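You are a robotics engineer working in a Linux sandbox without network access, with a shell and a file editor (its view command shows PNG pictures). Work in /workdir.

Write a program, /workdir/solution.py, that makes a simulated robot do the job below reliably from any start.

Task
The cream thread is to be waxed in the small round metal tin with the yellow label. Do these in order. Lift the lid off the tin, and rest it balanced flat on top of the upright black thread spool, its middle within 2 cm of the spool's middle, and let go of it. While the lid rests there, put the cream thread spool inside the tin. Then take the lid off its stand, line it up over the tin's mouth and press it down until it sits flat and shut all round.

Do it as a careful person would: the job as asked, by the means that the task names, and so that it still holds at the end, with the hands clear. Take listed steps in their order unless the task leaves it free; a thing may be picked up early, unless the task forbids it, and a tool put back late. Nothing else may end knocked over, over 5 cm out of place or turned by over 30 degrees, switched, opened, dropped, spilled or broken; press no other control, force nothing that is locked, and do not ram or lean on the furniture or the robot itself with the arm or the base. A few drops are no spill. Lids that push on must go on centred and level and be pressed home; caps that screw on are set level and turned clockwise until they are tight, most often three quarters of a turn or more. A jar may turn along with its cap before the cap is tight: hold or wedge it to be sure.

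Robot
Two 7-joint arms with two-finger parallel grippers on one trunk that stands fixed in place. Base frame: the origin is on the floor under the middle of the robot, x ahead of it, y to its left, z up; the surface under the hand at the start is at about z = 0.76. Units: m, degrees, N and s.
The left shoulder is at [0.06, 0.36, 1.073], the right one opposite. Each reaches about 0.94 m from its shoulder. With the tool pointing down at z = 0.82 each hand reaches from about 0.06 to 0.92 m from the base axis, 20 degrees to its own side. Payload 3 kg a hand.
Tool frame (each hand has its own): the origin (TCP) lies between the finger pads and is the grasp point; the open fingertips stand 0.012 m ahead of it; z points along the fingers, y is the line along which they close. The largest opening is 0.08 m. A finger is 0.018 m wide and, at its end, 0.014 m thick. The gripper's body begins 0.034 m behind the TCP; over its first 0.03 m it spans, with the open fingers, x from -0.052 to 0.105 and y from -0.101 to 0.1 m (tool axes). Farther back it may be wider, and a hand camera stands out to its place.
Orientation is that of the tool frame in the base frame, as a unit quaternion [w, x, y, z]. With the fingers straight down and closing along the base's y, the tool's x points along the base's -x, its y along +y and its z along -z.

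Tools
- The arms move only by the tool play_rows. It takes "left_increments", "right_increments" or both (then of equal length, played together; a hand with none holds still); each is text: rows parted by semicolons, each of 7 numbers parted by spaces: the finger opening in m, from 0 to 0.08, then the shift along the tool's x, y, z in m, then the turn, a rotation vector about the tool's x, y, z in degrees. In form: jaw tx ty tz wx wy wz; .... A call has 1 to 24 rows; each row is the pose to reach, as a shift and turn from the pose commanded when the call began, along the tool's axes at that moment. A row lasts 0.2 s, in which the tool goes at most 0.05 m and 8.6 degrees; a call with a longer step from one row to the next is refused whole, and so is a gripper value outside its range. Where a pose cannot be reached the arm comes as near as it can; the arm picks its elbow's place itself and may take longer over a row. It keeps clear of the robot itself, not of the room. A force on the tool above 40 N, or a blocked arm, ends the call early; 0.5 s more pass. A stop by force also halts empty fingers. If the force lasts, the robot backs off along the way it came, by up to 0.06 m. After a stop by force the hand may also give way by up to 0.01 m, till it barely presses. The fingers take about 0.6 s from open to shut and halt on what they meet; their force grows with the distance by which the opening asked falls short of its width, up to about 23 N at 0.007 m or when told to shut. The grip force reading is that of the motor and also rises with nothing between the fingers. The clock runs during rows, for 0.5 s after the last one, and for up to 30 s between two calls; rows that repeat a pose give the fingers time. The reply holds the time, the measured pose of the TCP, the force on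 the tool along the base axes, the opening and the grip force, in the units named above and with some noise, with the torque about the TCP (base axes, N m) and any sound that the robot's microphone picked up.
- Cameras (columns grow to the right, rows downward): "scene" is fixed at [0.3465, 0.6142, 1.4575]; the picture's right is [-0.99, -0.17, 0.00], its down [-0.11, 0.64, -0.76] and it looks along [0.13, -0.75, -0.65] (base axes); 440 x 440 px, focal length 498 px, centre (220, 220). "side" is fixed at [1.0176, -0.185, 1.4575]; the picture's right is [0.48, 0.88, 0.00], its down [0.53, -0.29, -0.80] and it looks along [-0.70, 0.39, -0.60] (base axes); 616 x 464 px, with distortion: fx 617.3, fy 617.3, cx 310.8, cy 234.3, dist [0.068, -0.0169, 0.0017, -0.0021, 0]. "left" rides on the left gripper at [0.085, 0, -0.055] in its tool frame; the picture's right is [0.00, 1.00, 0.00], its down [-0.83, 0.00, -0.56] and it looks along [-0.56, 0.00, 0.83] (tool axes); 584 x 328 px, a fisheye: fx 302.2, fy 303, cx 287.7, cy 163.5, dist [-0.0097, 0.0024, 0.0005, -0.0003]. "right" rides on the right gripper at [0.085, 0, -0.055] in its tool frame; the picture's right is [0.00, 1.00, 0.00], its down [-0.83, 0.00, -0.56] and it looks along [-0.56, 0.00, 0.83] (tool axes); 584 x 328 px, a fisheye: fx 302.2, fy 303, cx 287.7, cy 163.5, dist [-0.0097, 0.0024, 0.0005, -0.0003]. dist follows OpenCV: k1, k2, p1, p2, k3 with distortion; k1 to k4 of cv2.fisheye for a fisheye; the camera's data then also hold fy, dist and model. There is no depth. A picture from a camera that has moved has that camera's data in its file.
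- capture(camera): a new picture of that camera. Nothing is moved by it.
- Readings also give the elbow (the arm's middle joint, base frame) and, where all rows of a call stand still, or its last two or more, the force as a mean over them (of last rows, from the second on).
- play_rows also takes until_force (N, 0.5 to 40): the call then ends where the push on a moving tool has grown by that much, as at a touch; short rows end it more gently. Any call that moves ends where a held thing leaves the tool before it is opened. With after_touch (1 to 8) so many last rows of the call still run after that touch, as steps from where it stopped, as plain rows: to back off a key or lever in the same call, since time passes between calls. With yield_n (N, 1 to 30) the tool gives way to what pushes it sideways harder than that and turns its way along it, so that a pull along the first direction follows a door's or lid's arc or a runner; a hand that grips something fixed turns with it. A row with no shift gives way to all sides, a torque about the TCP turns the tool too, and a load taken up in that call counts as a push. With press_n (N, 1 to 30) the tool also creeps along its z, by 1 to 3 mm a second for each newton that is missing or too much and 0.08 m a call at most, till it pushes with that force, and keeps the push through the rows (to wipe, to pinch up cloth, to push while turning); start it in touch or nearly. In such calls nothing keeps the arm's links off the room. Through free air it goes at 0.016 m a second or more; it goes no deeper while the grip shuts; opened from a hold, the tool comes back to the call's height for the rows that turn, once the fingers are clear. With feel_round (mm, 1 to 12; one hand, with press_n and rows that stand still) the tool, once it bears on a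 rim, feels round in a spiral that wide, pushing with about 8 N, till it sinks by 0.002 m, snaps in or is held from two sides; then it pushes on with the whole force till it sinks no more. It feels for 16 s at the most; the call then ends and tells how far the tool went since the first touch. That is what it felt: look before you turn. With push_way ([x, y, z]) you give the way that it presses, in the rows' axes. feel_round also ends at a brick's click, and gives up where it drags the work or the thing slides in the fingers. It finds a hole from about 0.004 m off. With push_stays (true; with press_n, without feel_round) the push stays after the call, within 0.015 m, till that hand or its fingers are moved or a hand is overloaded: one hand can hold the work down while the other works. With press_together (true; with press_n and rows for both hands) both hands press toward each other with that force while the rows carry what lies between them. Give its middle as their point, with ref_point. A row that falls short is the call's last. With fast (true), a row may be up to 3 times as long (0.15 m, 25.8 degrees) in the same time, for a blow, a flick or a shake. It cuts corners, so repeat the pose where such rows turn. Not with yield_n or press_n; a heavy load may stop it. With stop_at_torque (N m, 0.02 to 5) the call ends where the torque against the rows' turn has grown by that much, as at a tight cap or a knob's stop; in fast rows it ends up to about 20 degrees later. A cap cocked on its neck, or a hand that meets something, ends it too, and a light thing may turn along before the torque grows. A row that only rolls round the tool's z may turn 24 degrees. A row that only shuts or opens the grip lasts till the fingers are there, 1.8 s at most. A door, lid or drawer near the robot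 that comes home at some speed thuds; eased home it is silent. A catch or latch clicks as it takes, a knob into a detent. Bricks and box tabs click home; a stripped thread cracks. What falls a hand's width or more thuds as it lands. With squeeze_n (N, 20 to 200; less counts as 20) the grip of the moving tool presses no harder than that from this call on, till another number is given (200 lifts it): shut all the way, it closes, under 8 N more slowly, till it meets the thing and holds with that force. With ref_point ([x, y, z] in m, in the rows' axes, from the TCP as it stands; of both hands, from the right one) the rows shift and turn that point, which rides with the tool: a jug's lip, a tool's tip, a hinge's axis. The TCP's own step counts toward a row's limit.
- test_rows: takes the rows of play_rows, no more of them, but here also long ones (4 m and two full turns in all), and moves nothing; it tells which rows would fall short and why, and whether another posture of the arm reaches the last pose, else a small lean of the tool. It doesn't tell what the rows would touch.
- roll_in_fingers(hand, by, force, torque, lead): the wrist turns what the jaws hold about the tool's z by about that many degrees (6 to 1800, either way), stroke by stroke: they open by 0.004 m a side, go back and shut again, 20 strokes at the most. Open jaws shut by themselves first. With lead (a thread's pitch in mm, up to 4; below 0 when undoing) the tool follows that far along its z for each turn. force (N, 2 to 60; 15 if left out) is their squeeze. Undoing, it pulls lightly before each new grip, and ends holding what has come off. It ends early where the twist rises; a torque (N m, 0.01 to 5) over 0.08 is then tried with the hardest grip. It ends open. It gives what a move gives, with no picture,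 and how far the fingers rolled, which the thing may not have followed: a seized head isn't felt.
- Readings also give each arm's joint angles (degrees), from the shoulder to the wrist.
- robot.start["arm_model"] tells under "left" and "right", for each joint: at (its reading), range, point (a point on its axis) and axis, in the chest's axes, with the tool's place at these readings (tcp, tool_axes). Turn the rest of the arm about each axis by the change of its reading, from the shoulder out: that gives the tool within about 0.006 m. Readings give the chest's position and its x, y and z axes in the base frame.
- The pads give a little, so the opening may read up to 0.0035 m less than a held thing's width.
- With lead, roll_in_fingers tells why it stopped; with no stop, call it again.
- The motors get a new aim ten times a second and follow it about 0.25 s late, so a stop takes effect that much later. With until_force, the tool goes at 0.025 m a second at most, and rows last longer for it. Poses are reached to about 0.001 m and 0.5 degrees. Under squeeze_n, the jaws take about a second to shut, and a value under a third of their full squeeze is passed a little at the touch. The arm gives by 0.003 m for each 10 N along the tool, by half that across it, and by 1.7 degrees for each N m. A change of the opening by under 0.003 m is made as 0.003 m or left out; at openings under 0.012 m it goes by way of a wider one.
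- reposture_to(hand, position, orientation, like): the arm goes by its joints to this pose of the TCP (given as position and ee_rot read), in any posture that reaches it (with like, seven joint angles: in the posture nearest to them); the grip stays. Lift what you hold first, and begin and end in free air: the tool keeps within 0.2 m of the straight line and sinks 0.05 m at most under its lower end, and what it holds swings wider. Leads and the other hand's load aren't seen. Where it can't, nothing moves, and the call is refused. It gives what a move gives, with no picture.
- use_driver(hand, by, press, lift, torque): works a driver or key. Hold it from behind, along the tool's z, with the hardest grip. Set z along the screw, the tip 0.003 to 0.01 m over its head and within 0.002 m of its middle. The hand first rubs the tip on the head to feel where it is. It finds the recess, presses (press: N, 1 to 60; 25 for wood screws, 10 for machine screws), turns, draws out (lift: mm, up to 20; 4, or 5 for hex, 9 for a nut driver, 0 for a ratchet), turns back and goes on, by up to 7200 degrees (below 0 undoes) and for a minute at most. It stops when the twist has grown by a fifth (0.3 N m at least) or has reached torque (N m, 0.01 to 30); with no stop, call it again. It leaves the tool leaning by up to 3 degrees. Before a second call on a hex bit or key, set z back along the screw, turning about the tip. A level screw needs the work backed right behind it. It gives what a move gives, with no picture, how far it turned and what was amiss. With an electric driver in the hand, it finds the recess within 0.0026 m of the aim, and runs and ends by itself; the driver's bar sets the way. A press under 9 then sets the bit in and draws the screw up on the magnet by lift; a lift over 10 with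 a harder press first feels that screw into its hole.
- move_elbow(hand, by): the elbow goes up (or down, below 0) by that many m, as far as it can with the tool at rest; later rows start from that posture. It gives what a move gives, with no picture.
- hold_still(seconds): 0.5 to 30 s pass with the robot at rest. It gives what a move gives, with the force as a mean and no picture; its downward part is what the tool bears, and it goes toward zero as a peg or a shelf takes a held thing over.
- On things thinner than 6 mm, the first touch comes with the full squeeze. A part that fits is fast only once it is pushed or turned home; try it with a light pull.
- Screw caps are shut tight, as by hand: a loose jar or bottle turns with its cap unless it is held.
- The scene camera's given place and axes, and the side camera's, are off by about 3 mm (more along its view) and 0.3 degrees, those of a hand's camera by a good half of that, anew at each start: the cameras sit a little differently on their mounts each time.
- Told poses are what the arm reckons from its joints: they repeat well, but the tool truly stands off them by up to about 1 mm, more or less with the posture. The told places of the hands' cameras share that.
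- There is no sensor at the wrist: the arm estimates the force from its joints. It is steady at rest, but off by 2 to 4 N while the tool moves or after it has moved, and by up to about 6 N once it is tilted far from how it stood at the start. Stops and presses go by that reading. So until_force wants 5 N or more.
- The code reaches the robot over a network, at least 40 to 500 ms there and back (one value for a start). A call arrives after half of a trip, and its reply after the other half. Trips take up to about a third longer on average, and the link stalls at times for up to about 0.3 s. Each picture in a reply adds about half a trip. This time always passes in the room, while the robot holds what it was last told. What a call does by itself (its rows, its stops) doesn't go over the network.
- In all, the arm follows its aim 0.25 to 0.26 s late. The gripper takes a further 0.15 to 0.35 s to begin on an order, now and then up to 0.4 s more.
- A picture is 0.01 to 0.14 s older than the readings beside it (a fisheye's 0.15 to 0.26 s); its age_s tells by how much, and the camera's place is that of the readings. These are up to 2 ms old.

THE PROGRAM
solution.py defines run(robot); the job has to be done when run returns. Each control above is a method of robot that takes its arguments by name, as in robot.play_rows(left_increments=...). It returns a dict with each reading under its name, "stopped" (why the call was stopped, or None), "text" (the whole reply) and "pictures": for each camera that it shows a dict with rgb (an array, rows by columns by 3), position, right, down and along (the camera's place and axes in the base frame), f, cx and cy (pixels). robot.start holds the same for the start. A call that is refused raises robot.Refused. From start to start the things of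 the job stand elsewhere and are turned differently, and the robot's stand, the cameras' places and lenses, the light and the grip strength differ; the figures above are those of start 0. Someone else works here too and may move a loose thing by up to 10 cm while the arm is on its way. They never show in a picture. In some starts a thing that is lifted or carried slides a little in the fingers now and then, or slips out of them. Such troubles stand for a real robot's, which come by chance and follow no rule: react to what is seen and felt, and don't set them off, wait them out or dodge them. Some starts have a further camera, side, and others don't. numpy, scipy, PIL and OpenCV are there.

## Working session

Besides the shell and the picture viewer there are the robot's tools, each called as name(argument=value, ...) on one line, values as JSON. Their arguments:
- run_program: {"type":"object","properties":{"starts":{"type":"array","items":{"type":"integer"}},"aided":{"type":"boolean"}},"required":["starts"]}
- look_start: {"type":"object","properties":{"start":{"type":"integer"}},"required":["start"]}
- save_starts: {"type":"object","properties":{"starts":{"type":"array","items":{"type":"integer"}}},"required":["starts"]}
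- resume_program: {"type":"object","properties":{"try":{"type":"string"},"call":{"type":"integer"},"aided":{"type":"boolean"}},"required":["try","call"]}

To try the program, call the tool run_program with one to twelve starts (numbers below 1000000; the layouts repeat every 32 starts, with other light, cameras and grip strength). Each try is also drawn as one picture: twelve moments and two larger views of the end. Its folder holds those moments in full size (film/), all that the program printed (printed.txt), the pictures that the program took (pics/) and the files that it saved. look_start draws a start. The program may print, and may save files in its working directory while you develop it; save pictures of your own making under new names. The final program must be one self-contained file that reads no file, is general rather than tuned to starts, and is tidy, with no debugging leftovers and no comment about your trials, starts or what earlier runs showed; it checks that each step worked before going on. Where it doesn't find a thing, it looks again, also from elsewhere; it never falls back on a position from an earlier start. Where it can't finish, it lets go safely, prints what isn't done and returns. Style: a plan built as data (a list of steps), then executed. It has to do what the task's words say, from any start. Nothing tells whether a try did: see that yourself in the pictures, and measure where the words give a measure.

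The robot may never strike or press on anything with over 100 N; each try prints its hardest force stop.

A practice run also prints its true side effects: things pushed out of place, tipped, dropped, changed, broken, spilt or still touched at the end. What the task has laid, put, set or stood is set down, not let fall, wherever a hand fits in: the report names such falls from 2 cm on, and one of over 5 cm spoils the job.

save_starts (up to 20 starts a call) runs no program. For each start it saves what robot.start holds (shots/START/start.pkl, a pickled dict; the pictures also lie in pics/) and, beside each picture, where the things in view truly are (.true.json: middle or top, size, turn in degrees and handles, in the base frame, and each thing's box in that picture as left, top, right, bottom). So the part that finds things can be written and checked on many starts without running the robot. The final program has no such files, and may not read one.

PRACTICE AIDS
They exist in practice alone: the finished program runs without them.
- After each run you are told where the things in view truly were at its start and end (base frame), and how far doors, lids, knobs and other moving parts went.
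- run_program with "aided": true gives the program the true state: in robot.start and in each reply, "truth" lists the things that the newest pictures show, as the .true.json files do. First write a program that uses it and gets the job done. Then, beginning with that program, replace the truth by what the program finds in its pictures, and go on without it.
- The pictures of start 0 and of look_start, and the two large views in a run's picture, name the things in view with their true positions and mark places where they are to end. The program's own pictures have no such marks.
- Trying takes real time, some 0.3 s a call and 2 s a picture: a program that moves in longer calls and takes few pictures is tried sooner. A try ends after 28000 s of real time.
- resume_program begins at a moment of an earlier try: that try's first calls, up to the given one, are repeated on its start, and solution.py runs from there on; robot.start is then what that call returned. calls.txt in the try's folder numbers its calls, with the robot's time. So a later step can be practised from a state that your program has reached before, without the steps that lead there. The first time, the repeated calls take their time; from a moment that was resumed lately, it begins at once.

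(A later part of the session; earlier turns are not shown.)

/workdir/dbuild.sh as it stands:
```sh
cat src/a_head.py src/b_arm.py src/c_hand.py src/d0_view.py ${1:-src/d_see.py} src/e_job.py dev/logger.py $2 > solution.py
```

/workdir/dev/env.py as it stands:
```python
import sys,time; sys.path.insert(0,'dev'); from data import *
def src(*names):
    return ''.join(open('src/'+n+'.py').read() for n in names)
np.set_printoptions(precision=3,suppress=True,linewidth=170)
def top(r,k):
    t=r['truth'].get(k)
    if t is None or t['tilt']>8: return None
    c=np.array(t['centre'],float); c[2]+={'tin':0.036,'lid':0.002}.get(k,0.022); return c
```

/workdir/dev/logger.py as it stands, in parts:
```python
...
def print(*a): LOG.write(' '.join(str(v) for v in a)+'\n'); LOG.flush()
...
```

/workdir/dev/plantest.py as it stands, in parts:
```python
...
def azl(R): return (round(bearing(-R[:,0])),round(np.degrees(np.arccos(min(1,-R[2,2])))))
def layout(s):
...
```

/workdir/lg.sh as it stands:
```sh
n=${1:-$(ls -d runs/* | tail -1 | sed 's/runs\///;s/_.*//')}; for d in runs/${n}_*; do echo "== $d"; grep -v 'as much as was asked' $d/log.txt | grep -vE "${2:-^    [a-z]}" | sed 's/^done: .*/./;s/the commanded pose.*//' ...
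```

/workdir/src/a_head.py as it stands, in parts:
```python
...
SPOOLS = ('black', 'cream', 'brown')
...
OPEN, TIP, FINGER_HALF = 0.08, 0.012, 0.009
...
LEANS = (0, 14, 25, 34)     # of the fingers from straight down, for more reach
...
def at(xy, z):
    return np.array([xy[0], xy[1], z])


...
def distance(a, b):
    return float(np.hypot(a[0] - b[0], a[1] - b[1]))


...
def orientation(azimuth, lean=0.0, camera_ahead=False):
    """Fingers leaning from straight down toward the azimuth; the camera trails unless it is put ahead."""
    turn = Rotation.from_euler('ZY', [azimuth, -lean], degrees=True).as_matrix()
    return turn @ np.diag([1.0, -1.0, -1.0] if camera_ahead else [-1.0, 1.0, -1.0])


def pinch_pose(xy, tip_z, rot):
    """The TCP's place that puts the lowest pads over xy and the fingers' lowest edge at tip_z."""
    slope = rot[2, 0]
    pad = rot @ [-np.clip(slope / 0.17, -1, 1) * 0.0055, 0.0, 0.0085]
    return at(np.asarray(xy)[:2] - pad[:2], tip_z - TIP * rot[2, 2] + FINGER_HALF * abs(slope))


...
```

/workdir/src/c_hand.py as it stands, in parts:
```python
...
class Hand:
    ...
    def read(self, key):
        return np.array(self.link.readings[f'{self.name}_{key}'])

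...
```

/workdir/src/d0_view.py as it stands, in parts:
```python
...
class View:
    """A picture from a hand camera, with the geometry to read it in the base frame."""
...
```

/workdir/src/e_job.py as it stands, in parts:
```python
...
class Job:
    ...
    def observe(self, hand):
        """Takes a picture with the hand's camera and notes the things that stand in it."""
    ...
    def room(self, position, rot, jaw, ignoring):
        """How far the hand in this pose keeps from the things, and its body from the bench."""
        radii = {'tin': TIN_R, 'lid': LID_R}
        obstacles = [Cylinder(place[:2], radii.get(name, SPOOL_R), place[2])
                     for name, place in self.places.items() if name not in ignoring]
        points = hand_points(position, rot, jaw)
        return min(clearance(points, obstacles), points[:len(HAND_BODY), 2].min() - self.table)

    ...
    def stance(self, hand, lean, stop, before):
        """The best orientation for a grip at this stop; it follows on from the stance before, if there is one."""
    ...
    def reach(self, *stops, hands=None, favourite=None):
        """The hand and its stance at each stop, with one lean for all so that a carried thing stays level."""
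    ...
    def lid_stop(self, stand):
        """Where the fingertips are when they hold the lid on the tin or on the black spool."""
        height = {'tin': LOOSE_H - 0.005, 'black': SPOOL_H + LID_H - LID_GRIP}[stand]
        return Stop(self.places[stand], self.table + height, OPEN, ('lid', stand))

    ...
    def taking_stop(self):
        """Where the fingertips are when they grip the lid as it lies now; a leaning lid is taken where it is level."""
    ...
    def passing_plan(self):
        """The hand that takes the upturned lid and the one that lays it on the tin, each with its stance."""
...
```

```bash
cd /workdir && ls -d runs/035*; grep -n -i "ledge" runs/035_start10/solution.py; sed -n '/def grip_lid/,/def rest_lid/p' runs/035_start10/solution.py; sh lg.sh 035 | cut -c1-400
```

```text
runs/035_start10
runs/035_start19
runs/035_start37
runs/035_start38
runs/035_start46
runs/035_start47
runs/035_start48
runs/035_start65
runs/035_start66
runs/035_start7
    def grip_lid(self, hand, tip_z):
        """Closes the fingers on the lid's rim; a little higher if they meet the tin, which is wider."""
        for higher in (0.0, 0.0008, 0.0016):
            hand.land(pinch_pose(self.places['lid'], tip_z + higher, hand.rot))
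            if hand.set_jaw(0.0, squeeze_n=20) < 0.0705:
                break
            hand.set_jaw(OPEN)
        if not 0.064 < hand.gap < 0.0705:
            raise Setback('the lid is not in the grip')

    def slide_lid(self, hand, tip_z, toward):
        """Sets the lid part way over the tin's edge, where the fingers can take it deeper."""
        tin, way = self.places['tin'], heading(bearing(hand.rot[:, 0]))
        self.grip_lid(hand, tip_z)
        self.places['lid'] = at(tin + np.copysign(0.026, way @ (toward - tin)) * way, self.places['lid'][2])
        hand.go(hand.position + 0.002 * UP)
        hand.go(pinch_pose(self.places['lid'], tip_z + 0.002, hand.rot), pace=0.01)
        hand.set_jaw(OPEN)

    def take_lid(self, target):
        """Grips the lid where it lies and lifts it. Returns the hand and its stance for the target."""
        self.search('lid', 'tin', 'black')
        stand = next((name for name in ('tin', 'black') if self.lid_is_on(name)), None)
        if stand == 'tin' and self.lid_fast:
            self.loosen_lid()
        lid = self.places['lid']
        stop = self.lid_stop(stand) if stand else Stop(lid, max(self.table, lid[2] - LID_GRIP), OPEN, ('lid',))
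        hand, (taking, laying) = self.reach(stop._replace(xy=lid), self.lid_stop(target))
        lid, tip_z = self.approach(hand, taking, 'lid', OPEN), stop.tip_z
        self.descend(hand, stop._replace(xy=lid), 0.012)
        if stand == 'tin':
            self.slide_lid(hand, tip_z, self.places[target])
            tip_z = self.table + LOOSE_H - LID_GRIP
        elif tip_z < self.table + 0.005:
            tip_z = (hand.touch(0.018) or tip_z) + 0.0003
        self.grip_lid(hand, tip_z)
        self.pick_up(hand, 'lid', self.carry_height(hand.rot))
        return hand, laying

    def rest_lid(self):
== runs/035_start10
. . rest the lid on the black spool: the lid is not in the grip . . STOP stopped in row 12 (right hand): the held thing left the tool; lay the lid on the tin: the lid has slipped out of the fingers lay the lid on the tin: not found: lid lay the lid on the tin: not found: lid lay the lid on the tin: not found: lid lay the lid on the tin: not found: lid lay the lid on the tin: not found: lid not don

== runs/035_start19
. . rest the lid on the black spool: the left hand fell short of its place rest the lid on the black spool: the left hand fell short of its place rest the lid on the black spool: the lid is not in the grip rest the lid on the black spool: the lid is no longer where it was rest the lid on the black spool: not found: lid rest the lid on the black spool: not found: lid not done: rest the lid on the b

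== runs/035_start37
. . . STOP stopped in row 4 (left hand): the held thing left the tool; put the cream spool in the tin: the cream has slipped out of the fingers . . . . 

== runs/035_start38
. . . . . . . 

== runs/035_start46
. . . . . . . 

== runs/035_start47
. . . . . . . 

== runs/035_start48
. . . . . . . 

== runs/035_start65
. . rest the lid on the black spool: the lid is not in the grip rest the lid on the black spool: the lid is not in the grip rest the lid on the black spool: the lid is no longer where it was rest the lid on the black spool: reposture_to was refused: it found no way there; nothing moved rest the lid on the black spool: not found: lid rest the lid on the black spool: not found: lid not done: rest th

== runs/035_start66
. . . . . . . 

== runs/035_start7
. . . . . . . 
```

```bash
cd /workdir; cat dev/plantest.py; ls shots
```

```text
exec(open('dev/env.py').read()); exec(src('a_head','b_arm','c_hand','d0_view','d_see','e_job'))
import pickle
if len(sys.argv)>1: Arm.MOST_BENT=np.radians(float(sys.argv[1]))
class R: pass
def azl(R): return (round(bearing(-R[:,0])),round(np.degrees(np.arccos(min(1,-R[2,2])))))
def layout(s):
    r=R(); r.start=pickle.load(open(f'shots/{s}/start.pkl','rb')); job=Job(r); sp=[]
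    for f in sorted(glob.glob(f'shots/{s}/**/*.true.json',recursive=True)):
        t=json.load(open(f)); t=t if isinstance(t,list) else t['things']
        for x in t:
            c=np.array(x['centre'])
            if x['name']=='lid': job.places['lid']=at(c,.8354); job.places['tin']=at(c,.831)
            if x['name']=='thread spool':
                if x['yaw']==-90: job.places['brown']=at(c,.803)
                elif all(distance(c,p)>.01 for p in sp): sp.append(at(c,.803))
    sp.sort(key=lambda p:-p[1]); job.places['black'],job.places['cream']=sp
    return job
if __name__=='__main__':
  job=layout(0)
  for h in job.hands:
    print(h.name,np.degrees(h.arm.limits[3]),'park',[(p,None if q is None else np.degrees(q).round()) for p in (PARKED,[.38,.5,1.08],[.4,.52,1.08]) for q in [h.arm.posture(np.array(p)*[1,h.side,1],orientation(0))]])
    for lane in SWEEP_LANES:
        for x,lean in SWEEP_STATIONS:
            q=h.arm.posture(np.array([x,h.side*lane,SWEEP_Z]),orientation(0,lean)); print(lane,x,None if q is None else np.degrees(q).round())
  for s in range(20):
    job=layout(s); out=[]; t=time.time()
    def f(*stops):
        try: h,st=job.reach(*stops); out.append(h.name[0]+str([azl(x.rot) for x in st]).replace(' ','')+'%.0f/%.0f'%(max(x.cost for x in st),max(np.degrees(x.q[3]) for x in st))); h.mount=0
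        except Setback: out.append('NONE')
    f(job.top_stop())
    try: h,p,az,*qs=job.hold_plan(); out.append('hold %s %d %.0f %.0f'%(h.name[0],az,np.degrees(qs[0][3]),np.degrees(qs[1][3])))
    except Setback: out.append('NOHOLD')
    f(job.lid_stop('tin'),job.lid_stop('black')); job.places['lid']=job.places['black']+LID_H*UP
    f(Stop(job.places['cream'],.794,.052,('cream',)),job.mouth_stop()); del job.places['cream']
    f(job.lid_stop('black'),job.lid_stop('tin'))
    print(s,job.places['tin'][:2],*out,'%.1fs'%(time.time()-t))
0
1
10
11
12
13
14
15
16
17
18
19
2
3
4
5
6
7
8
9
```

```bash
cd /workdir && cat > dev/falltest.py <<'E'
import sys; args=sys.argv[1:]; sys.argv=sys.argv[:1]
exec(open('dev/plantest.py').read().split("if __name__")[0])
import multiprocessing as mp
def ok(job,*stops,**k):
    try: job.reach(*stops,**k); return True
    except Setback: return False
def one(s):
    job=layout(s); rng=np.random.default_rng(s); P=job.places; out=''
    n=0
    while n<10:
        p=P['tin']+(P['black']-P['tin'])*rng.uniform(-.1,1.2)+rng.normal(0,.05,3)
        if distance(p,P['tin'])<.074 or any(distance(p,P[k])<.052 for k in SPOOLS if k in P): continue
        n+=1; P['lid']=at(p,.7635)
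        a=ok(job,job.taking_stop(),job.lid_stop('black')); b=ok(job,job.taking_stop(),job.lid_stop('tin'))
        try: job.passing_plan(); c=True
        except Setback: c=False
        out+=' '+('B' if a else '-')+('T' if b else '-')+('P' if c else '-')
    return '%2d %s %s%s'%(s,P['tin'][:2].round(2),P['black'][:2].round(2),out)
with mp.Pool(2) as p:
    for r in p.imap(one,range(20)): print(r,flush=True)
E
time python dev/falltest.py
```

```text
 0 [0.46 0.02] [0.45 0.14] BTP BTP BTP BTP BTP BTP BTP BTP BTP ---
 1 [ 0.38 -0.21] [0.36 0.02] BTP BTP BTP BTP BTP BTP BTP BTP BTP BTP
 2 [ 0.28 -0.11] [0.45 0.16] BTP BTP BTP BTP BTP BTP BTP BTP BTP BTP
 3 [ 0.37 -0.03] [0.49 0.13] BTP BTP BTP BTP BTP BTP BTP BTP BTP BTP
 4 [0.44 0.01] [0.65 0.17] BTP BTP BTP BTP BTP BTP BTP BTP BTP BTP
 5 [ 0.42 -0.1 ] [0.37 0.05] BTP BTP BTP BTP BTP BTP BTP BTP BTP BTP
 6 [0.41 0.07] [0.37 0.26] BTP BTP BTP BTP BTP BTP BTP BTP BTP BTP
 7 [ 0.44 -0.07] [0.41 0.16] BTP BTP BTP BTP BTP BTP BTP BTP BTP BTP
 8 [ 0.36 -0.01] [0.43 0.22] BTP BTP BTP BTP BTP BTP BTP BTP BTP BTP
 9 [0.43 0.  ] [0.37 0.18] BTP BTP BTP BTP BTP BTP BTP BTP BTP BTP
10 [ 0.31 -0.06] [0.36 0.16] BTP BTP BTP BTP BTP BTP BTP BTP BTP BTP
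11 [ 0.37 -0.05] [0.44 0.16] BTP BTP BTP BTP BTP BTP BTP BTP BTP BTP
12 [0.29 0.01] [0.5  0.14] BTP BTP BTP BTP BTP BTP BTP BTP BTP BTP
13 [ 0.32 -0.1 ] [0.42 0.2 ] BTP BTP BTP BTP BTP BTP BTP BTP BTP BTP
14 [ 0.44 -0.07] [0.45 0.27] BTP BTP BTP BTP BTP BTP BTP BTP BTP BTP
15 [ 0.66 -0.18] [0.8  0.28] BTP BTP BTP BTP BTP BTP BTP BTP BTP BTP
16 [ 0.55 -0.18] [0.57 0.18] BTP BTP BTP BTP BTP BTP BTP BTP BTP BTP
17 [ 0.36 -0.15] [0.36 0.2 ] -TP BTP BTP BTP BTP BTP BTP BTP BTP BTP
18 [ 0.42 -0.07] [0.39 0.09] BTP BTP BTP BTP BTP BTP BTP BTP BTP BTP
19 [ 0.7  -0.08] [0.85 0.08] BTP BTP BTP BTP BTP BTP BTP BTP BTP ---
real	2m41.543s
user	5m9.994s
sys	0m0.197s
```

```bash
cd /workdir && sh dbuild.sh && python -c "import ast;ast.parse(open('solution.py').read())"; awk 'length>120{print FILENAME": "FNR": "length}' src/*.py
```

```text
(no output)
```

run_program(starts=[83,97,103,104,105,106,107,108,109,110,111,115], aided=true)

```text
start 83: the program ran to its end; ended at 337 s after 233 calls; force stops 0; side effects: none; picture: runs/040_start83/film.png
truly, at the start (base frame, m): small wax polish tin middle [0.704, -0.08, 0.795], turned 155.0 degrees; lid middle [0.704, -0.08, 0.833], turned 155.0 degrees; thread spool middle [0.847, 0.085, 0.781], turned 163.0 degrees; thread spool middle [0.823, -0.131, 0.781], turned -143.0 degrees; thread spool middle [0.79, 0.25, 0.781], turned -90.0 degrees
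truly, at the end (base frame, m): small wax polish tin middle [0.704, -0.08, 0.795], turned 155.0 degrees; lid middle [0.704, -0.08, 0.833], turned 155.0 degrees; thread spool middle [0.846, 0.085, 0.781], turned 163.0 degrees; thread spool middle [0.704, -0.081, 0.785], turned 131.0 degrees
truly, parts that move: vice jaw slides from 0 (shut) to 12 (open) mm: 0 at the start, 0 to 0 on the way, 0 at the end

start 97: the program ran to its end; ended at 158 s after 111 calls; force stops 0; side effects: wax tin/cap was dropped, not set down; picture: runs/040_start97/film.png
truly, at the start (base frame, m): small wax polish tin middle [0.38, -0.211, 0.795], turned -99.0 degrees; lid middle [0.38, -0.211, 0.833], turned -99.0 degrees; thread spool middle [0.357, 0.024, 0.781], turned 55.0 degrees; thread spool middle [0.45, -0.117, 0.781], turned 77.0 degrees; vice jaw middle [0.57, -0.418, 0.815], slid to 0.0 (shut 0.0, open 0.012); vice screw middle [0.57, -0.497, 0.812], turned to 0.0 degrees (shut 0.0, open 1440.0); tin scrap dish middle [0.53, -0.27, 0.772], turned -90.0 degrees; white soaking dish middle [0.545, -0.13, 0.78], turned -90.0 degrees; barred tail feather middle [0.634, 0.013, 0.77], turned 0.0 degrees; wooden stirring stick middle [0.645, -0.315, 0.761], turned -98.0 degrees; long feather tray middle [0.63, 0.015, 0.77], turned -90.0 degrees; black-tipped feather middle [0.638, -0.026, 0.769], turned 1.0 degrees; white goose feather middle [0.63, 0.054, 0.77], turned -1.0 degrees; sanding disc middle [0.782, -0.35, 0.835], turned to 0.0 degrees (shut 0.0, open 360.0); art brush middle [0.67, -0.08, 0.765], turned -2.0 degrees; sanding block middle [0.655, -0.21, 0.776], turned -80.0 degrees
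truly, at the end (base frame, m): small wax polish tin middle [0.38, -0.211, 0.795], turned -99.0 degrees; lid middle [0.396, -0.121, 0.762], turned -101.0 degrees; thread spool middle [0.357, 0.024, 0.781], turned 55.0 degrees; thread spool middle [0.45, -0.117, 0.781], turned 77.0 degrees; vice screw middle [0.57, -0.497, 0.812], turned to 0.0 degrees (shut 0.0, open 1440.0); vice jaw middle [0.57, -0.418, 0.815], slid to 0.0 (shut 0.0, open 0.012); pencil middle [0.575, 0.625, 0.764], turned 3.0 degrees; dark grey feather middle [0.532, 0.34, 0.763], turned 65.0 degrees; plywood gluing jig middle [0.545, 0.735, 0.765], turned -90.0 degrees; thick quill rail middle [0.581, 0.385, 0.762], turned -112.0 degrees; thread spool middle [0.34, 0.25, 0.781], turned -90.0 degrees; small spotted feather middle [0.61, 0.375, 0.763], turned 6.0 degrees; tin scrap dish middle [0.53, -0.27, 0.772], turned -90.0 degrees; curved long quill middle [0.65, 0.391, 0.762], turned -4.0 degrees; straight long quill middle [0.63, 0.352, 0.763], turned 2.0 degrees
truly, parts that move: vice jaw slides from 0 (shut) to 12 (open) mm: 0 at the start, 0 to 0 on the way, 0 at the end; vice screw turns from 0 (shut) to 1440 (open) degrees: 0 at the start, 0 to 0 on the way, 0 at the end; sanding disc turns from 0 (shut) to 360 (open) degrees: 0 at the start, 0 to 0 on the way, 0 at the end

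start 103: the program ran to its end; ended at 333 s after 211 calls; force stops 0; side effects: none; picture: runs/040_start103/film.png
truly, at the start (base frame, m): small wax polish tin middle [0.437, -0.074, 0.795], turned -6.0 degrees; lid middle [0.437, -0.074, 0.833], turned -6.0 degrees; thread spool middle [0.413, 0.157, 0.781], turned -46.0 degrees; thread spool middle [0.388, -0.264, 0.781], turned 2.0 degrees; vice jaw middle [0.57, -0.368, 0.815], slid to 0.0 (shut 0.0, open 0.012); tin scrap dish middle [0.53, -0.22, 0.772], turned -90.0 degrees; waste quill stub middle [0.536, -0.228, 0.766], turned -81.0 degrees; waste quill stub middle [0.512, -0.228, 0.766], turned -105.0 degrees; waste quill stub middle [0.548, -0.212, 0.766], turned -69.0 degrees; waste quill stub middle [0.524, -0.212, 0.766], turned -93.0 degrees; vice screw middle [0.57, -0.447, 0.812], turned to 0.0 degrees (shut 0.0, open 1440.0); wooden stirring stick middle [0.645, -0.265, 0.761], turned -98.0 degrees; sanding block middle [0.655, -0.16, 0.776], turned -80.0 degrees; sanding disc middle [0.782, -0.3, 0.835], turned to 0.0 degrees (shut 0.0, open 360.0); white soaking dish middle [0.545, -0.08, 0.78], turned -90.0 degrees; white goose feather middle [0.63, 0.104, 0.77], turned -1.0 degrees
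truly, at the end (base frame, m): small wax polish tin middle [0.437, -0.075, 0.795], turned -6.0 degrees; lid middle [0.437, -0.075, 0.833], turned -7.0 degrees; thread spool middle [0.413, 0.158, 0.781], turned -46.0 degrees; thread spool middle [0.436, -0.076, 0.785], turned 2.0 degrees; vice screw middle [0.57, -0.447, 0.812], turned to 0.0 degrees (shut 0.0, open 1440.0); vice jaw middle [0.57, -0.368, 0.815], slid to 0.0 (shut 0.0, open 0.012); dark grey feather middle [0.533, 0.39, 0.763], turned 65.0 degrees; thread spool middle [0.34, 0.3, 0.781], turned -90.0 degrees; thick quill rail middle [0.581, 0.435, 0.762], turned -112.0 degrees; pencil middle [0.575, 0.675, 0.764], turned 3.0 degrees; small spotted feather middle [0.61, 0.425, 0.763], turned 6.0 degrees; pointed clear quill tube middle [0.64, 0.468, 0.762], turned -92.0 degrees; straight long quill middle [0.63, 0.402, 0.763], turned 2.0 degrees; curved long quill middle [0.65, 0.441, 0.762], turned -4.0 degrees; plywood gluing jig middle [0.545, 0.785, 0.765], turned -90.0 degrees; thin clear quill tube middle [0.642, 0.399, 0.761], turned -54.0 degrees
truly, parts that move: vice jaw slides from 0 (shut) to 12 (open) mm: 0 at the start, 0 to 0 on the way, 0 at the end; vice screw turns from 0 (shut) to 1440 (open) degrees: 0 at the start, 0 to 0 on the way, 0 at the end; sanding disc turns from 0 (shut) to 360 (open) degrees: 0 at the start, 0 to 0 on the way, 0 at the end

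start 104: the program ran to its end; ended at 282 s after 211 calls; force stops 0; side effects: none; picture: runs/040_start104/film.png
truly, at the start (base frame, m): small wax polish tin middle [0.36, -0.011, 0.795], turned -163.0 degrees; lid middle [0.36, -0.011, 0.833], turned -163.0 degrees; thread spool middle [0.428, 0.218, 0.781], turned -17.0 degrees; thread spool middle [0.466, -0.179, 0.781], turned 106.0 degrees; vice jaw middle [0.62, -0.368, 0.815], slid to 0.0 (shut 0.0, open 0.012); thread spool middle [0.39, 0.3, 0.781], turned -90.0 degrees; vice screw middle [0.62, -0.447, 0.812], turned to 0.0 degrees (shut 0.0, open 1440.0); sanding disc middle [0.832, -0.3, 0.835], turned to 0.0 degrees (shut 0.0, open 360.0); tin scrap dish middle [0.58, -0.22, 0.772], turned -90.0 degrees; waste quill stub middle [0.586, -0.228, 0.766], turned -81.0 degrees; waste quill stub middle [0.598, -0.212, 0.766], turned -69.0 degrees; wooden stirring stick middle [0.695, -0.265, 0.761], turned -98.0 degrees; sanding block middle [0.705, -0.16, 0.776], turned -80.0 degrees; barred wing feather middle [0.669, 0.286, 0.764], turned -21.0 degrees; white goose feather middle [0.68, 0.104, 0.77], turned -1.0 degrees; dark grey feather middle [0.583, 0.39, 0.763], turned 65.0 degrees
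truly, at the end (base frame, m): small wax polish tin middle [0.36, -0.011, 0.795], turned -163.0 degrees; lid middle [0.36, -0.011, 0.833], turned -155.0 degrees; thread spool middle [0.428, 0.218, 0.781], turned -17.0 degrees; thread spool middle [0.359, -0.011, 0.785], turned 106.0 degrees; vice screw middle [0.62, -0.447, 0.812], turned to 0.0 degrees (shut 0.0, open 1440.0); thread spool middle [0.39, 0.3, 0.781], turned -90.0 degrees; vice jaw middle [0.62, -0.368, 0.815], slid to 0.0 (shut 0.0, open 0.012); dark grey feather middle [0.583, 0.39, 0.763], turned 65.0 degrees; thick quill rail middle [0.631, 0.435, 0.762], turned -112.0 degrees; pencil middle [0.625, 0.675, 0.764], turned 3.0 degrees; small spotted feather middle [0.66, 0.425, 0.763], turned 6.0 degrees; pointed clear quill tube middle [0.69, 0.468, 0.762], turned -92.0 degrees
truly, parts that move: vice jaw slides from 0 (shut) to 12 (open) mm: 0 at the start, 0 to 0 on the way, 0 at the end; vice screw turns from 0 (shut) to 1440 (open) degrees: 0 at the start, 0 to 0 on the way, 0 at the end; sanding disc turns from 0 (shut) to 360 (open) degrees: 0 at the start, 0 to 0 on the way, 0 at the end

start 105: the program ran to its end; ended at 356 s after 228 calls; force stops 0; side effects: none; picture: runs/040_start105/film.png
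truly, at the start (base frame, m): small wax polish tin middle [0.428, 0.003, 0.795], turned -12.0 degrees; lid middle [0.428, 0.003, 0.833], turned -12.0 degrees; thread spool middle [0.371, 0.184, 0.781], turned -42.0 degrees; thread spool middle [0.43, -0.163, 0.781], turned -16.0 degrees; barred wing feather middle [0.619, 0.286, 0.764], turned -21.0 degrees; tan downy feather middle [0.645, 0.312, 0.764], turned -12.0 degrees; speckled pheasant feather middle [0.641, 0.297, 0.763], turned -11.0 degrees; white quill offcut middle [0.633, 0.345, 0.762], turned -34.0 degrees; grey goose feather middle [0.677, 0.311, 0.762], turned 39.0 degrees; straight long quill middle [0.63, 0.402, 0.763], turned 2.0 degrees; short quill rail middle [0.657, 0.38, 0.762], turned -92.0 degrees; grey down feather middle [0.697, 0.323, 0.764], turned -51.0 degrees; small mottled feather middle [0.69, 0.302, 0.76], turned 26.0 degrees; tiny grey feather middle [0.687, 0.276, 0.76], turned 52.0 degrees; tin scrap dish middle [0.53, -0.22, 0.772], turned -90.0 degrees; dark grey feather middle [0.532, 0.39, 0.763], turned 65.0 degrees
truly, at the end (base frame, m): small wax polish tin middle [0.428, 0.002, 0.795], turned -12.0 degrees; lid middle [0.428, 0.002, 0.833], turned -12.0 degrees; thread spool middle [0.371, 0.184, 0.781], turned -42.0 degrees; thread spool middle [0.428, 0.003, 0.785], turned -16.0 degrees; vice screw middle [0.57, -0.447, 0.812], turned to 0.0 degrees (shut 0.0, open 1440.0); vice jaw middle [0.57, -0.368, 0.815], slid to 0.0 (shut 0.0, open 0.012); dark grey feather middle [0.532, 0.39, 0.763], turned 65.0 degrees; thread spool middle [0.34, 0.3, 0.781], turned -90.0 degrees; thick quill rail middle [0.581, 0.435, 0.762], turned -112.0 degrees; pencil middle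 [0.575, 0.675, 0.764], turned 3.0 degrees; small spotted feather middle [0.61, 0.425, 0.763], turned 6.0 degrees; pointed clear quill tube middle [0.64, 0.468, 0.762], turned -92.0 degrees; straight long quill middle [0.63, 0.402, 0.763], turned 2.0 degrees; curved long quill middle [0.65, 0.441, 0.762], turned -4.0 degrees; plywood gluing jig middle [0.545, 0.785, 0.765], turned -90.0 degrees
truly, parts that move: vice screw turns from 0 (shut) to 1440 (open) degrees: 0 at the start, 0 to 0 on the way, 0 at the end; vice jaw slides from 0 (shut) to 12 (open) mm: 0 at the start, 0 to 0 on the way, 0 at the end

start 106: the program ran to its end; ended at 545 s after 422 calls; force stops 0; side effects: none; picture: runs/040_start106/film.png
truly, at the start (base frame, m): small wax polish tin middle [0.309, -0.057, 0.795], turned -169.0 degrees; lid middle [0.309, -0.057, 0.833], turned -169.0 degrees; thread spool middle [0.357, 0.161, 0.781], turned 100.0 degrees; thread spool middle [0.397, -0.01, 0.781], turned 45.0 degrees; thread spool middle [0.34, 0.25, 0.781], turned -90.0 degrees; dark grey feather middle [0.532, 0.34, 0.763], turned 65.0 degrees; barred wing feather middle [0.619, 0.236, 0.764], turned -21.0 degrees; vice jaw middle [0.57, -0.418, 0.815], slid to 0.0 (shut 0.0, open 0.012); tin scrap dish middle [0.53, -0.27, 0.772], turned -90.0 degrees; waste quill stub middle [0.548, -0.262, 0.766], turned -69.0 degrees; waste quill stub middle [0.536, -0.278, 0.766], turned -81.0 degrees; waste quill stub middle [0.524, -0.262, 0.766], turned -93.0 degrees; waste quill stub middle [0.512, -0.278, 0.766], turned -105.0 degrees; sanding block middle [0.655, -0.21, 0.776], turned -80.0 degrees; tan downy feather middle [0.645, 0.262, 0.764],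 turned -12.0 degrees; white soaking dish middle [0.545, -0.13, 0.78], turned -90.0 degrees
truly, at the end (base frame, m): small wax polish tin middle [0.309, -0.057, 0.795], turned -170.0 degrees; lid middle [0.309, -0.057, 0.833], turned 122.0 degrees; thread spool middle [0.357, 0.161, 0.781], turned 100.0 degrees; thread spool middle [0.309, -0.057, 0.785], turned 44.0 degrees; vice screw middle [0.57, -0.497, 0.812], turned to 0.0 degrees (shut 0.0, open 1440.0); vice jaw middle [0.57, -0.418, 0.815], slid to 0.0 (shut 0.0, open 0.012); pencil middle [0.575, 0.625, 0.764], turned 3.0 degrees; quill sliver middle [0.5, -0.34, 0.76], turned -124.0 degrees; dark grey feather middle [0.532, 0.34, 0.763], turned 65.0 degrees; plywood gluing jig middle [0.545, 0.735, 0.765], turned -90.0 degrees; thick quill rail middle [0.581, 0.385, 0.762], turned -112.0 degrees; thread spool middle [0.34, 0.25, 0.781], turned -90.0 degrees; small spotted feather middle [0.61, 0.375, 0.763], turned 6.0 degrees; waste quill stub middle [0.536, -0.278, 0.766], turned -81.0 degrees; tin scrap dish middle [0.53, -0.27, 0.772], turned -90.0 degrees; curved long quill middle [0.65, 0.391, 0.762], turned -4.0 degrees
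truly, parts that move: vice jaw slides from 0 (shut) to 12 (open) mm: 0 at the start, 0 to 0 on the way, 0 at the end; vice screw turns from 0 (shut) to 1440 (open) degrees: 0 at the start, 0 to 0 on the way, 0 at the end

start 107: the program ran to its end; ended at 254 s after 196 calls; force stops 0; side effects: none; picture: runs/040_start107/film.png
truly, at the start (base frame, m): small wax polish tin middle [0.367, -0.051, 0.795], turned 25.0 degrees; lid middle [0.367, -0.051, 0.833], turned 25.0 degrees; thread spool middle [0.436, 0.161, 0.781], turned -132.0 degrees; thread spool middle [0.373, -0.181, 0.781], turned -119.0 degrees; vice jaw middle [0.57, -0.418, 0.815], slid to 0.0 (shut 0.0, open 0.012); waste quill stub middle [0.512, -0.278, 0.766], turned -105.0 degrees; tin scrap dish middle [0.53, -0.27, 0.772], turned -90.0 degrees; waste quill stub middle [0.524, -0.262, 0.766], turned -93.0 degrees; waste quill stub middle [0.536, -0.278, 0.766], turned -81.0 degrees; waste quill stub middle [0.548, -0.262, 0.766], turned -69.0 degrees; vice screw middle [0.57, -0.497, 0.812], turned to 0.0 degrees (shut 0.0, open 1440.0); white soaking dish middle [0.545, -0.13, 0.78], turned -90.0 degrees; wooden stirring stick middle [0.645, -0.315, 0.761], turned -98.0 degrees; sanding block middle [0.655, -0.21, 0.776], turned -80.0 degrees; barred wing feather middle [0.619, 0.236, 0.764], turned -21.0 degrees; speckled pheasant feather middle [0.641, 0.247, 0.763], turned -11.0 degrees
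truly, at the end (base frame, m): small wax polish tin middle [0.367, -0.049, 0.795], turned 26.0 degrees; lid middle [0.367, -0.049, 0.833], turned 30.0 degrees; thread spool middle [0.436, 0.161, 0.781], turned -132.0 degrees; thread spool middle [0.368, -0.049, 0.785], turned -74.0 degrees; vice screw middle [0.57, -0.497, 0.812], turned to 0.0 degrees (shut 0.0, open 1440.0); vice jaw middle [0.57, -0.418, 0.815], slid to 0.0 (shut 0.0, open 0.012); pencil middle [0.575, 0.625, 0.764], turned 3.0 degrees; dark grey feather middle [0.532, 0.34, 0.763], turned 65.0 degrees; plywood gluing jig middle [0.545, 0.735, 0.765], turned -90.0 degrees; thick quill rail middle [0.581, 0.385, 0.762], turned -112.0 degrees; thread spool middle [0.34, 0.25, 0.781], turned -90.0 degrees; pointed clear quill tube middle [0.64, 0.418, 0.762], turned -92.0 degrees; small spotted feather middle [0.61, 0.375, 0.763], turned 6.0 degrees; waste quill stub middle [0.536, -0.278, 0.766], turned -81.0 degrees; tin scrap dish middle [0.53, -0.27, 0.772], turned -90.0 degrees; curved long quill middle [0.65, 0.391, 0.762], turned -4.0 degrees
truly, parts that move: vice jaw slides from 0 (shut) to 12 (open) mm: 0 at the start, 0 to 0 on the way, 0 at the end; vice screw turns from 0 (shut) to 1440 (open) degrees: 0 at the start, 0 to 0 on the way, 0 at the end

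start 108: the program ran to its end; ended at 321 s after 204 calls; force stops 0; side effects: none; picture: runs/040_start108/film.png
truly, at the start (base frame, m): small wax polish tin middle [0.292, 0.008, 0.795], turned 70.0 degrees; lid middle [0.292, 0.008, 0.833], turned 70.0 degrees; thread spool middle [0.497, 0.14, 0.781], turned 160.0 degrees; thread spool middle [0.441, 0.039, 0.781], turned -150.0 degrees; barred wing feather middle [0.669, 0.336, 0.764], turned -21.0 degrees; thread spool middle [0.39, 0.35, 0.781], turned -90.0 degrees; tan downy feather middle [0.696, 0.362, 0.764], turned -12.0 degrees; speckled pheasant feather middle [0.691, 0.347, 0.763], turned -11.0 degrees; white goose feather middle [0.68, 0.154, 0.77], turned -1.0 degrees; dark grey feather middle [0.583, 0.44, 0.763], turned 65.0 degrees; grey goose feather middle [0.727, 0.361, 0.762], turned 39.0 degrees; vice jaw middle [0.62, -0.318, 0.815], slid to 0.0 (shut 0.0, open 0.012); sanding disc middle [0.832, -0.25, 0.835], turned to 0.0 degrees (shut 0.0, open 360.0); long feather tray middle [0.68, 0.115, 0.77], turned -90.0 degrees; small mottled feather middle [0.74, 0.352, 0.76], turned 26.0 degrees; barred tail feather middle [0.684, 0.113, 0.77], turned 0.0 degrees
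truly, at the end (base frame, m): small wax polish tin middle [0.294, 0.004, 0.795], turned 69.0 degrees; lid middle [0.294, 0.004, 0.833], turned 69.0 degrees; thread spool middle [0.497, 0.139, 0.781], turned 160.0 degrees; thread spool middle [0.293, 0.004, 0.785], turned -150.0 degrees; thread spool middle [0.39, 0.35, 0.781], turned -90.0 degrees; vice screw middle [0.62, -0.397, 0.812], turned to 0.0 degrees (shut 0.0, open 1440.0); dark grey feather middle [0.583, 0.44, 0.763], turned 65.0 degrees; vice jaw middle [0.62, -0.318, 0.815], slid to 0.0 (shut 0.0, open 0.012); small spotted feather middle [0.66, 0.475, 0.763], turned 6.0 degrees; pencil middle [0.625, 0.725, 0.764], turned 3.0 degrees; straight long quill middle [0.68, 0.452, 0.763], turned 2.0 degrees
truly, parts that move: vice jaw slides from 0 (shut) to 12 (open) mm: 0 at the start, 0 to 0 on the way, 0 at the end; sanding disc turns from 0 (shut) to 360 (open) degrees: 0 at the start, 0 to 0 on the way, 0 at the end; vice screw turns from 0 (shut) to 1440 (open) degrees: 0 at the start, 0 to 0 on the way, 0 at the end

start 109: the program ran to its end; ended at 272 s after 206 calls; force stops 0; side effects: none; picture: runs/040_start109/film.png
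truly, at the start (base frame, m): small wax polish tin middle [0.315, -0.095, 0.795], turned 45.0 degrees; lid middle [0.315, -0.095, 0.833], turned 45.0 degrees; thread spool middle [0.415, 0.201, 0.781], turned 87.0 degrees; thread spool middle [0.443, -0.116, 0.781], turned -165.0 degrees; vice jaw middle [0.62, -0.368, 0.815], slid to 0.0 (shut 0.0, open 0.012); white goose feather middle [0.68, 0.104, 0.77], turned -1.0 degrees; barred tail feather middle [0.684, 0.063, 0.77], turned 0.0 degrees; tin scrap dish middle [0.58, -0.22, 0.772], turned -90.0 degrees; long feather tray middle [0.68, 0.065, 0.77], turned -90.0 degrees; vice screw middle [0.62, -0.447, 0.812], turned to 0.0 degrees (shut 0.0, open 1440.0); barred wing feather middle [0.669, 0.286, 0.764], turned -21.0 degrees; thread spool middle [0.39, 0.3, 0.781], turned -90.0 degrees; waste quill stub middle [0.598, -0.212, 0.766], turned -69.0 degrees; black-tipped feather middle [0.688, 0.024, 0.769], turned 1.0 degrees; speckled pheasant feather middle [0.691, 0.297, 0.763], turned -11.0 degrees; tan downy feather middle [0.695, 0.312, 0.764], turned -12.0 degrees
truly, at the end (base frame, m): small wax polish tin middle [0.315, -0.097, 0.795], turned 45.0 degrees; lid middle [0.315, -0.097, 0.833], turned 135.0 degrees; thread spool middle [0.415, 0.201, 0.781], turned 87.0 degrees; thread spool middle [0.314, -0.096, 0.785], turned -111.0 degrees; vice screw middle [0.62, -0.447, 0.812], turned to 0.0 degrees (shut 0.0, open 1440.0); thread spool middle [0.39, 0.3, 0.781], turned -90.0 degrees; vice jaw middle [0.62, -0.368, 0.815], slid to 0.0 (shut 0.0, open 0.012); dark grey feather middle [0.582, 0.39, 0.763], turned 65.0 degrees; thick quill rail middle [0.631, 0.435, 0.762], turned -112.0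 degrees; pencil middle [0.625, 0.675, 0.764], turned 3.0 degrees; small spotted feather middle [0.66, 0.425, 0.763], turned 6.0 degrees
truly, parts that move: vice jaw slides from 0 (shut) to 12 (open) mm: 0 at the start, 0 to 0 on the way, 0 at the end; vice screw turns from 0 (shut) to 1440 (open) degrees: 0 at the start, 0 to 0 on the way, 0 at the end; sanding disc turns from 0 (shut) to 360 (open) degrees: 0 at the start, 0 to 0 on the way, 0 at the end

start 110: the program ran to its end; ended at 291 s after 209 calls; force stops 0; side effects: none; picture: runs/040_start110/film.png
truly, at the start (base frame, m): small wax polish tin middle [0.438, -0.073, 0.795], turned -48.0 degrees; lid middle [0.438, -0.073, 0.833], turned -48.0 degrees; thread spool middle [0.453, 0.267, 0.781], turned 114.0 degrees; thread spool middle [0.453, -0.219, 0.781], turned -94.0 degrees; vice jaw middle [0.62, -0.368, 0.815], slid to 0.0 (shut 0.0, open 0.012); vice screw middle [0.62, -0.447, 0.812], turned to 0.0 degrees (shut 0.0, open 1440.0); waste quill stub middle [0.562, -0.228, 0.766], turned -105.0 degrees; tin scrap dish middle [0.58, -0.22, 0.772], turned -90.0 degrees; barred wing feather middle [0.669, 0.286, 0.764], turned -21.0 degrees; waste quill stub middle [0.586, -0.228, 0.766], turned -81.0 degrees; waste quill stub middle [0.574, -0.212, 0.766], turned -93.0 degrees; white goose feather middle [0.68, 0.104, 0.77], turned -1.0 degrees; waste quill stub middle [0.598, -0.212, 0.766], turned -69.0 degrees; speckled pheasant feather middle [0.691, 0.297, 0.763], turned -11.0 degrees; tan downy feather middle [0.696, 0.312, 0.764], turned -12.0 degrees; barred tail feather middle [0.684, 0.063, 0.77], turned 0.0 degrees
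truly, at the end (base frame, m): small wax polish tin middle [0.438, -0.073, 0.795], turned -48.0 degrees; lid middle [0.438, -0.073, 0.833], turned -49.0 degrees; thread spool middle [0.453, 0.267, 0.781], turned 114.0 degrees; thread spool middle [0.438, -0.073, 0.785], turned -94.0 degrees; vice screw middle [0.62, -0.447, 0.812], turned to 0.0 degrees (shut 0.0, open 1440.0); thread spool middle [0.39, 0.3, 0.781], turned -90.0 degrees; vice jaw middle [0.62, -0.368, 0.815], slid to 0.0 (shut 0.0, open 0.012); dark grey feather middle [0.583, 0.39, 0.763], turned 65.0 degrees; thick quill rail middle [0.631, 0.435, 0.762], turned -112.0 degrees; pencil middle [0.625, 0.675, 0.764], turned 3.0 degrees; small spotted feather middle [0.66, 0.425, 0.763], turned 6.0 degrees
truly, parts that move: vice jaw slides from 0 (shut) to 12 (open) mm: 0 at the start, 0 to 0 on the way, 0 at the end; vice screw turns from 0 (shut) to 1440 (open) degrees: 0 at the start, 0 to 0 on the way, 0 at the end

start 111: the program ran to its end; ended at 313 s after 250 calls; force stops 0; side effects: none; picture: runs/040_start111/film.png
truly, at the start (base frame, m): small wax polish tin middle [0.659, -0.178, 0.795], turned 31.0 degrees; lid middle [0.659, -0.178, 0.833], turned 31.0 degrees; thread spool middle [0.805, 0.276, 0.781], turned 42.0 degrees; thread spool middle [0.778, -0.007, 0.781], turned 6.0 degrees; thread spool middle [0.69, 0.35, 0.781], turned -90.0 degrees
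truly, at the end (base frame, m): small wax polish tin middle [0.66, -0.18, 0.795], turned 29.0 degrees; lid middle [0.66, -0.18, 0.833], turned 31.0 degrees; thread spool middle [0.805, 0.276, 0.781], turned 42.0 degrees; thread spool middle [0.658, -0.18, 0.785], turned 50.0 degrees
truly, parts that move: vice jaw slides from 0 (shut) to 12 (open) mm: 0 at the start, 0 to 0 on the way, 0 at the end; vice screw turns from 0 (shut) to 1440 (open) degrees: 0 at the start, 0 to 0 on the way, 0 at the end

start 115: the program ran to its end; ended at 335 s after 216 calls; force stops 0; side effects: none; picture: runs/040_start115/film.png
truly, at the start (base frame, m): small wax polish tin middle [0.704, -0.08, 0.795], turned 155.0 degrees; lid middle [0.704, -0.08, 0.833], turned 155.0 degrees; thread spool middle [0.847, 0.085, 0.781], turned 163.0 degrees; thread spool middle [0.823, -0.131, 0.781], turned -143.0 degrees; thread spool middle [0.79, 0.25, 0.781], turned -90.0 degrees
truly, at the end (base frame, m): small wax polish tin middle [0.705, -0.08, 0.795], turned 154.0 degrees; lid middle [0.705, -0.08, 0.833], turned 155.0 degrees; thread spool middle [0.847, 0.085, 0.781], turned 163.0 degrees; thread spool middle [0.704, -0.08, 0.785], turned -142.0 degrees
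truly, parts that move: vice jaw slides from 0 (shut) to 12 (open) mm: 0 at the start, 0 to 0 on the way, 0 at the end
```

```bash
cd /workdir && sh lg.sh 040 | grep -v '^$' | paste - - | cut -c1-520; sed -n '/done: pull/,$p' runs/040_start97/log.txt | head -20 | cut -c1-150
```

```text
== runs/040_start103	. . . . . . . 
== runs/040_start104	. . . . . . . 
== runs/040_start105	. . . . . . . 
== runs/040_start106	. . . . . press the lid shut: the lid has caught without going home . press the lid shut: the lid has caught without going home . . . 
== runs/040_start107	. . . . . . . 
== runs/040_start108	. . . . . . . 
== runs/040_start109	. . . put the cream spool in the tin: the cream has moved . . . . 
== runs/040_start110	. . . . . . . 
== runs/040_start111	. . . . lay the lid on the tin: the lid lies off centre . . . 
== runs/040_start115	. . . put the cream spool in the tin: the cream has moved . . . . 
== runs/040_start83	. . . STOP stopped in row 3 (right hand): the held thing left the tool; put the cream spool in the tin: the cream has slipped out of the fingers . . . . 
== runs/040_start97	. . STOP stopped in row 6 (left hand): the held thing left the tool; THUD move rest the lid on the black spool: the lid has slipped out of the fingers rest the lid on the black spool: neither hand can reach there rest the lid on the black spool: neither hand can reach there rest the lid on the black spool: neither hand can reach there rest the lid on the black spool: neither hand can reach there rest the lid on the black spool: neither hand can reach there rest the lid on the black spool: neithe
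done: pull the lid loose
    look_for (('lid', 'tin', 'black'), [])
    reach ('left', [((0, 0), 6), ((0, 0), 15)], 't=120')
    sight l lid [ 0.3751 -0.2094  0.8363] err [-1.9  0.6]
    sight l lid [ 0.3746 -0.2092  0.8363] err [-2.4  0.8]
    set_jaw ((0.0,), 0.0696, ['pop'])
    held: grip [-0.2824 -0.      7.018 ] seen [-2.8143  0.0898  9.7816] true (array([-2.1,  0. ,  8. ]), 0)
    sight l tin [ 0.3793 -0.2112  0.8307] err [-0.7 -0.2]
    STOP stopped in row 6 (left hand): the held thing left the tool; the commanded pose is now the 
    THUD move
rest the lid on the black spool: the lid has slipped out of the fingers
    look_for (('lid', 'tin', 'black'), [])
rest the lid on the black spool: neither hand can reach there
    look_for (('lid', 'tin', 'black'), [])
rest the lid on the black spool: neither hand can reach there
    look_for (('lid', 'tin', 'black'), [])
rest the lid on the black spool: neither hand can reach there
    look_for (('lid', 'tin', 'black'), [])
rest the lid on the black spool: neither hand can reach there
    look_for (('lid', 'tin', 'black'), [])
```

```bash
cd /workdir && cat > /tmp/r.py <<'E'
import sys; sys.argv=sys.argv[:1]
exec(open('dev/plantest.py').read().split("if __name__")[0])
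job=layout(1); job.link.sounds=['pop']
class H:
    load=None
    def look(s): return s.v
h=H()
for r in load('runs/040_start97'):
    h.v=View(r['pic'],None if r.get('mount') is None else np.array(r['mount']))
    if r['t']<135: continue
    if r['t']<145: job.places.pop('lid',None); continue
    job.observe(h); print('%.0f'%r['t'],r['file'],{k:p for k,p in job.places.items()},job.lid_normal,r['truth']['lid'])
stop=job.taking_stop(); print(stop)
for lean in LEANS:
    print(lean,[(az,round(1000*job.room(pinch_pose(stop.xy,stop.tip_z,orientation(az,lean)),orientation(az,lean),OPEN,('lid',)))) for az in range(-165,181,15)])
    for hand in job.hands:
        s=job.stance(hand,lean,stop,None); t=s and job.stance(hand,lean,job.lid_stop('black'),s); print('  ',hand.name,s and azl(s.rot),t and azl(t.rot))
E
python /tmp/r.py
```

```text
150 runs/040_start97/pics/130_left.png {'tin': array([ 0.378, -0.21 ,  0.831]), 'brown': array([0.34 , 0.252, 0.803]), 'black': array([0.356, 0.024, 0.803]), 'cream': array([ 0.449, -0.116,  0.803]), 'lid': array([ 0.394, -0.12 ,  0.763])} [0. 0. 1.] {'centre': [0.396, -0.121, 0.762], 'tilt': 0, 'yaw': -101.0, 'box': None, 'foot_top_z': [0.76, 0.763]}
154 runs/040_start97/pics/134_left.png {'tin': array([ 0.377, -0.209,  0.831]), 'brown': array([0.34 , 0.252, 0.803]), 'black': array([0.355, 0.024, 0.803]), 'cream': array([ 0.447, -0.116,  0.803]), 'lid': array([ 0.393, -0.12 ,  0.763])} [0. 0. 1.] {'centre': [0.396, -0.121, 0.762], 'tilt': 0, 'yaw': -101.0, 'box': None, 'foot_top_z': [0.76, 0.763]}
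Stop(xy=array([ 0.393, -0.12 ,  0.763]), tip_z=0.76, jaw=0.08, ignoring=('lid',), headings=())
0 [(-165, -23), (-150, -9), (-135, 2), (-120, -1), (-105, -5), (-90, -9), (-75, -13), (-60, 1), (-45, -17), (-30, -23), (-15, -23), (0, -23), (15, -23), (30, -9), (45, -1), (60, -19), (75, -19), (90, -19), (105, -13), (120, 1), (135, -17), (150, -23), (165, -23), (180, -23)]
   left None None
   right None None
14 [(-165, -15), (-150, -3), (-135, -2), (-120, -2), (-105, -7), (-90, -13), (-75, -11), (-60, -5), (-45, -10), (-30, -17), (-15, -22), (0, -26), (15, -30), (30, -16), (45, -3), (60, -21), (75, -33), (90, -35), (105, -13), (120, -8), (135, -21), (150, -29), (165, -25), (180, -20)]
   left None None
   right None None
25 [(-165, -10), (-150, -6), (-135, -8), (-120, -5), (-105, -10), (-90, -12), (-75, -11), (-60, -5), (-45, 0), (-30, -11), (-15, -19), (0, -28), (15, -29), (30, -24), (45, -13), (60, -22), (75, -33), (90, -34), (105, -13), (120, -18), (135, -28), (150, -32), (165, -24), (180, -16)]
   left None None
   right None None
34 [(-165, -11), (-150, -11), (-135, -11), (-120, -11), (-105, -11), (-90, -11), (-75, -11), (-60, -11), (-45, -11), (-30, -11), (-15, -17), (0, -26), (15, -31), (30, -29), (45, -20), (60, -22), (75, -34), (90, -35), (105, -18), (120, -25), (135, -33), (150, -32), (165, -23), (180, -14)]
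   left None None
   right None None
```

```bash
cd /workdir && sed -i 's/^for lean in LEANS:/for lean in (-14,-25,-34,-42):/' /tmp/r.py && python /tmp/r.py | tail -12; grep -n "lean" src/*.py | grep -v "leaning\|\"\"\""
```

```text
-14 [(-165, -30), (-150, -16), (-135, -3), (-120, -9), (-105, -10), (-90, -8), (-75, -11), (-60, -8), (-45, -21), (-30, -29), (-15, -25), (0, -20), (15, -15), (30, -6), (45, -2), (60, -3), (75, -7), (90, -13), (105, -11), (120, -5), (135, -10), (150, -17), (165, -22), (180, -26)]
   left None None
   right None None
-25 [(-165, -29), (-150, -24), (-135, -13), (-120, -19), (-105, -19), (-90, -19), (-75, -16), (-60, -18), (-45, -28), (-30, -32), (-15, -24), (0, -16), (15, -12), (30, -9), (45, -8), (60, -5), (75, -10), (90, -12), (105, -11), (120, -5), (135, 0), (150, -11), (165, -19), (180, -28)]
   left None None
   right None None
-34 [(-165, -31), (-150, -29), (-135, -20), (-120, -24), (-105, -25), (-90, -26), (-75, -18), (-60, -25), (-45, -33), (-30, -32), (-15, -23), (0, -14), (15, -12), (30, -10), (45, -8), (60, -6), (75, -10), (90, -11), (105, -10), (120, -4), (135, 6), (150, -8), (165, -17), (180, -26)]
   left (135, 34) (90, 34)
   right (135, 34) (45, 34)
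-42 [(-165, -30), (-150, -32), (-135, -27), (-120, -26), (-105, -33), (-90, -32), (-75, -25), (-60, -29), (-45, -33), (-30, -31), (-15, -22), (0, -11), (15, -11), (30, -10), (45, -8), (60, -8), (75, -12), (90, -10), (105, -11), (120, -3), (135, 7), (150, -4), (165, -15), (180, -27)]
   left (135, 42) (90, 42)
   right (135, 42) (45, 42)
src/a_head.py:29:ASKEW = 12          # degrees of tilt, beyond which the lid leans on something
src/a_head.py:37:# The hand cameras sweep the bench along these lanes (y), stopping at these stations (x, lean).
src/a_head.py:42:Stance = namedtuple('Stance', 'cost lean rot q')
src/a_head.py:85:def orientation(azimuth, lean=0.0, camera_ahead=False):
src/a_head.py:87:    turn = Rotation.from_euler('ZY', [azimuth, -lean], degrees=True).as_matrix()
src/c_hand.py:54:    def meeting_pose(self, lean, depth):
src/c_hand.py:57:        rot = orientation(135 - 90 * self.side, lean)
src/e_job.py:78:            yield [(hand, np.array([x, hand.side * lane, SWEEP_Z]), orientation(0, lean)) for x, lean in SWEEP_STATIONS]
src/e_job.py:143:    def stance(self, hand, lean, stop, before):
src/e_job.py:147:            rot = orientation(azimuth, lean)
src/e_job.py:161:                return Stance(cost + hand.arm.strain(q), lean, rot, q)
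src/e_job.py:167:        for lean, hand in itertools.product(LEANS, hands or self.hands):
src/e_job.py:168:            if any(cost < lean for cost, _, _ in options):
src/e_job.py:172:                stances.append(self.stance(hand, lean, stop, stances[-1] if stances else None))
src/e_job.py:176:                cost = np.mean([stance.cost for stance in stances]) + lean + 4 * (hand.mount is None)
src/e_job.py:195:        angle = max(16, 22 - stance.lean) if name == 'lid' and not self.lid_stand else 38
src/e_job.py:398:                cost = taking.cost + laying.cost + 2 * taking.lean + laying.lean
src/e_job.py:409:        giver.travel(*giver.meeting_pose(taking.lean, LID_H), 0.0)
src/e_job.py:410:        position, rot, q = taker.meeting_pose(laying.lean, LID_GRIP)
```

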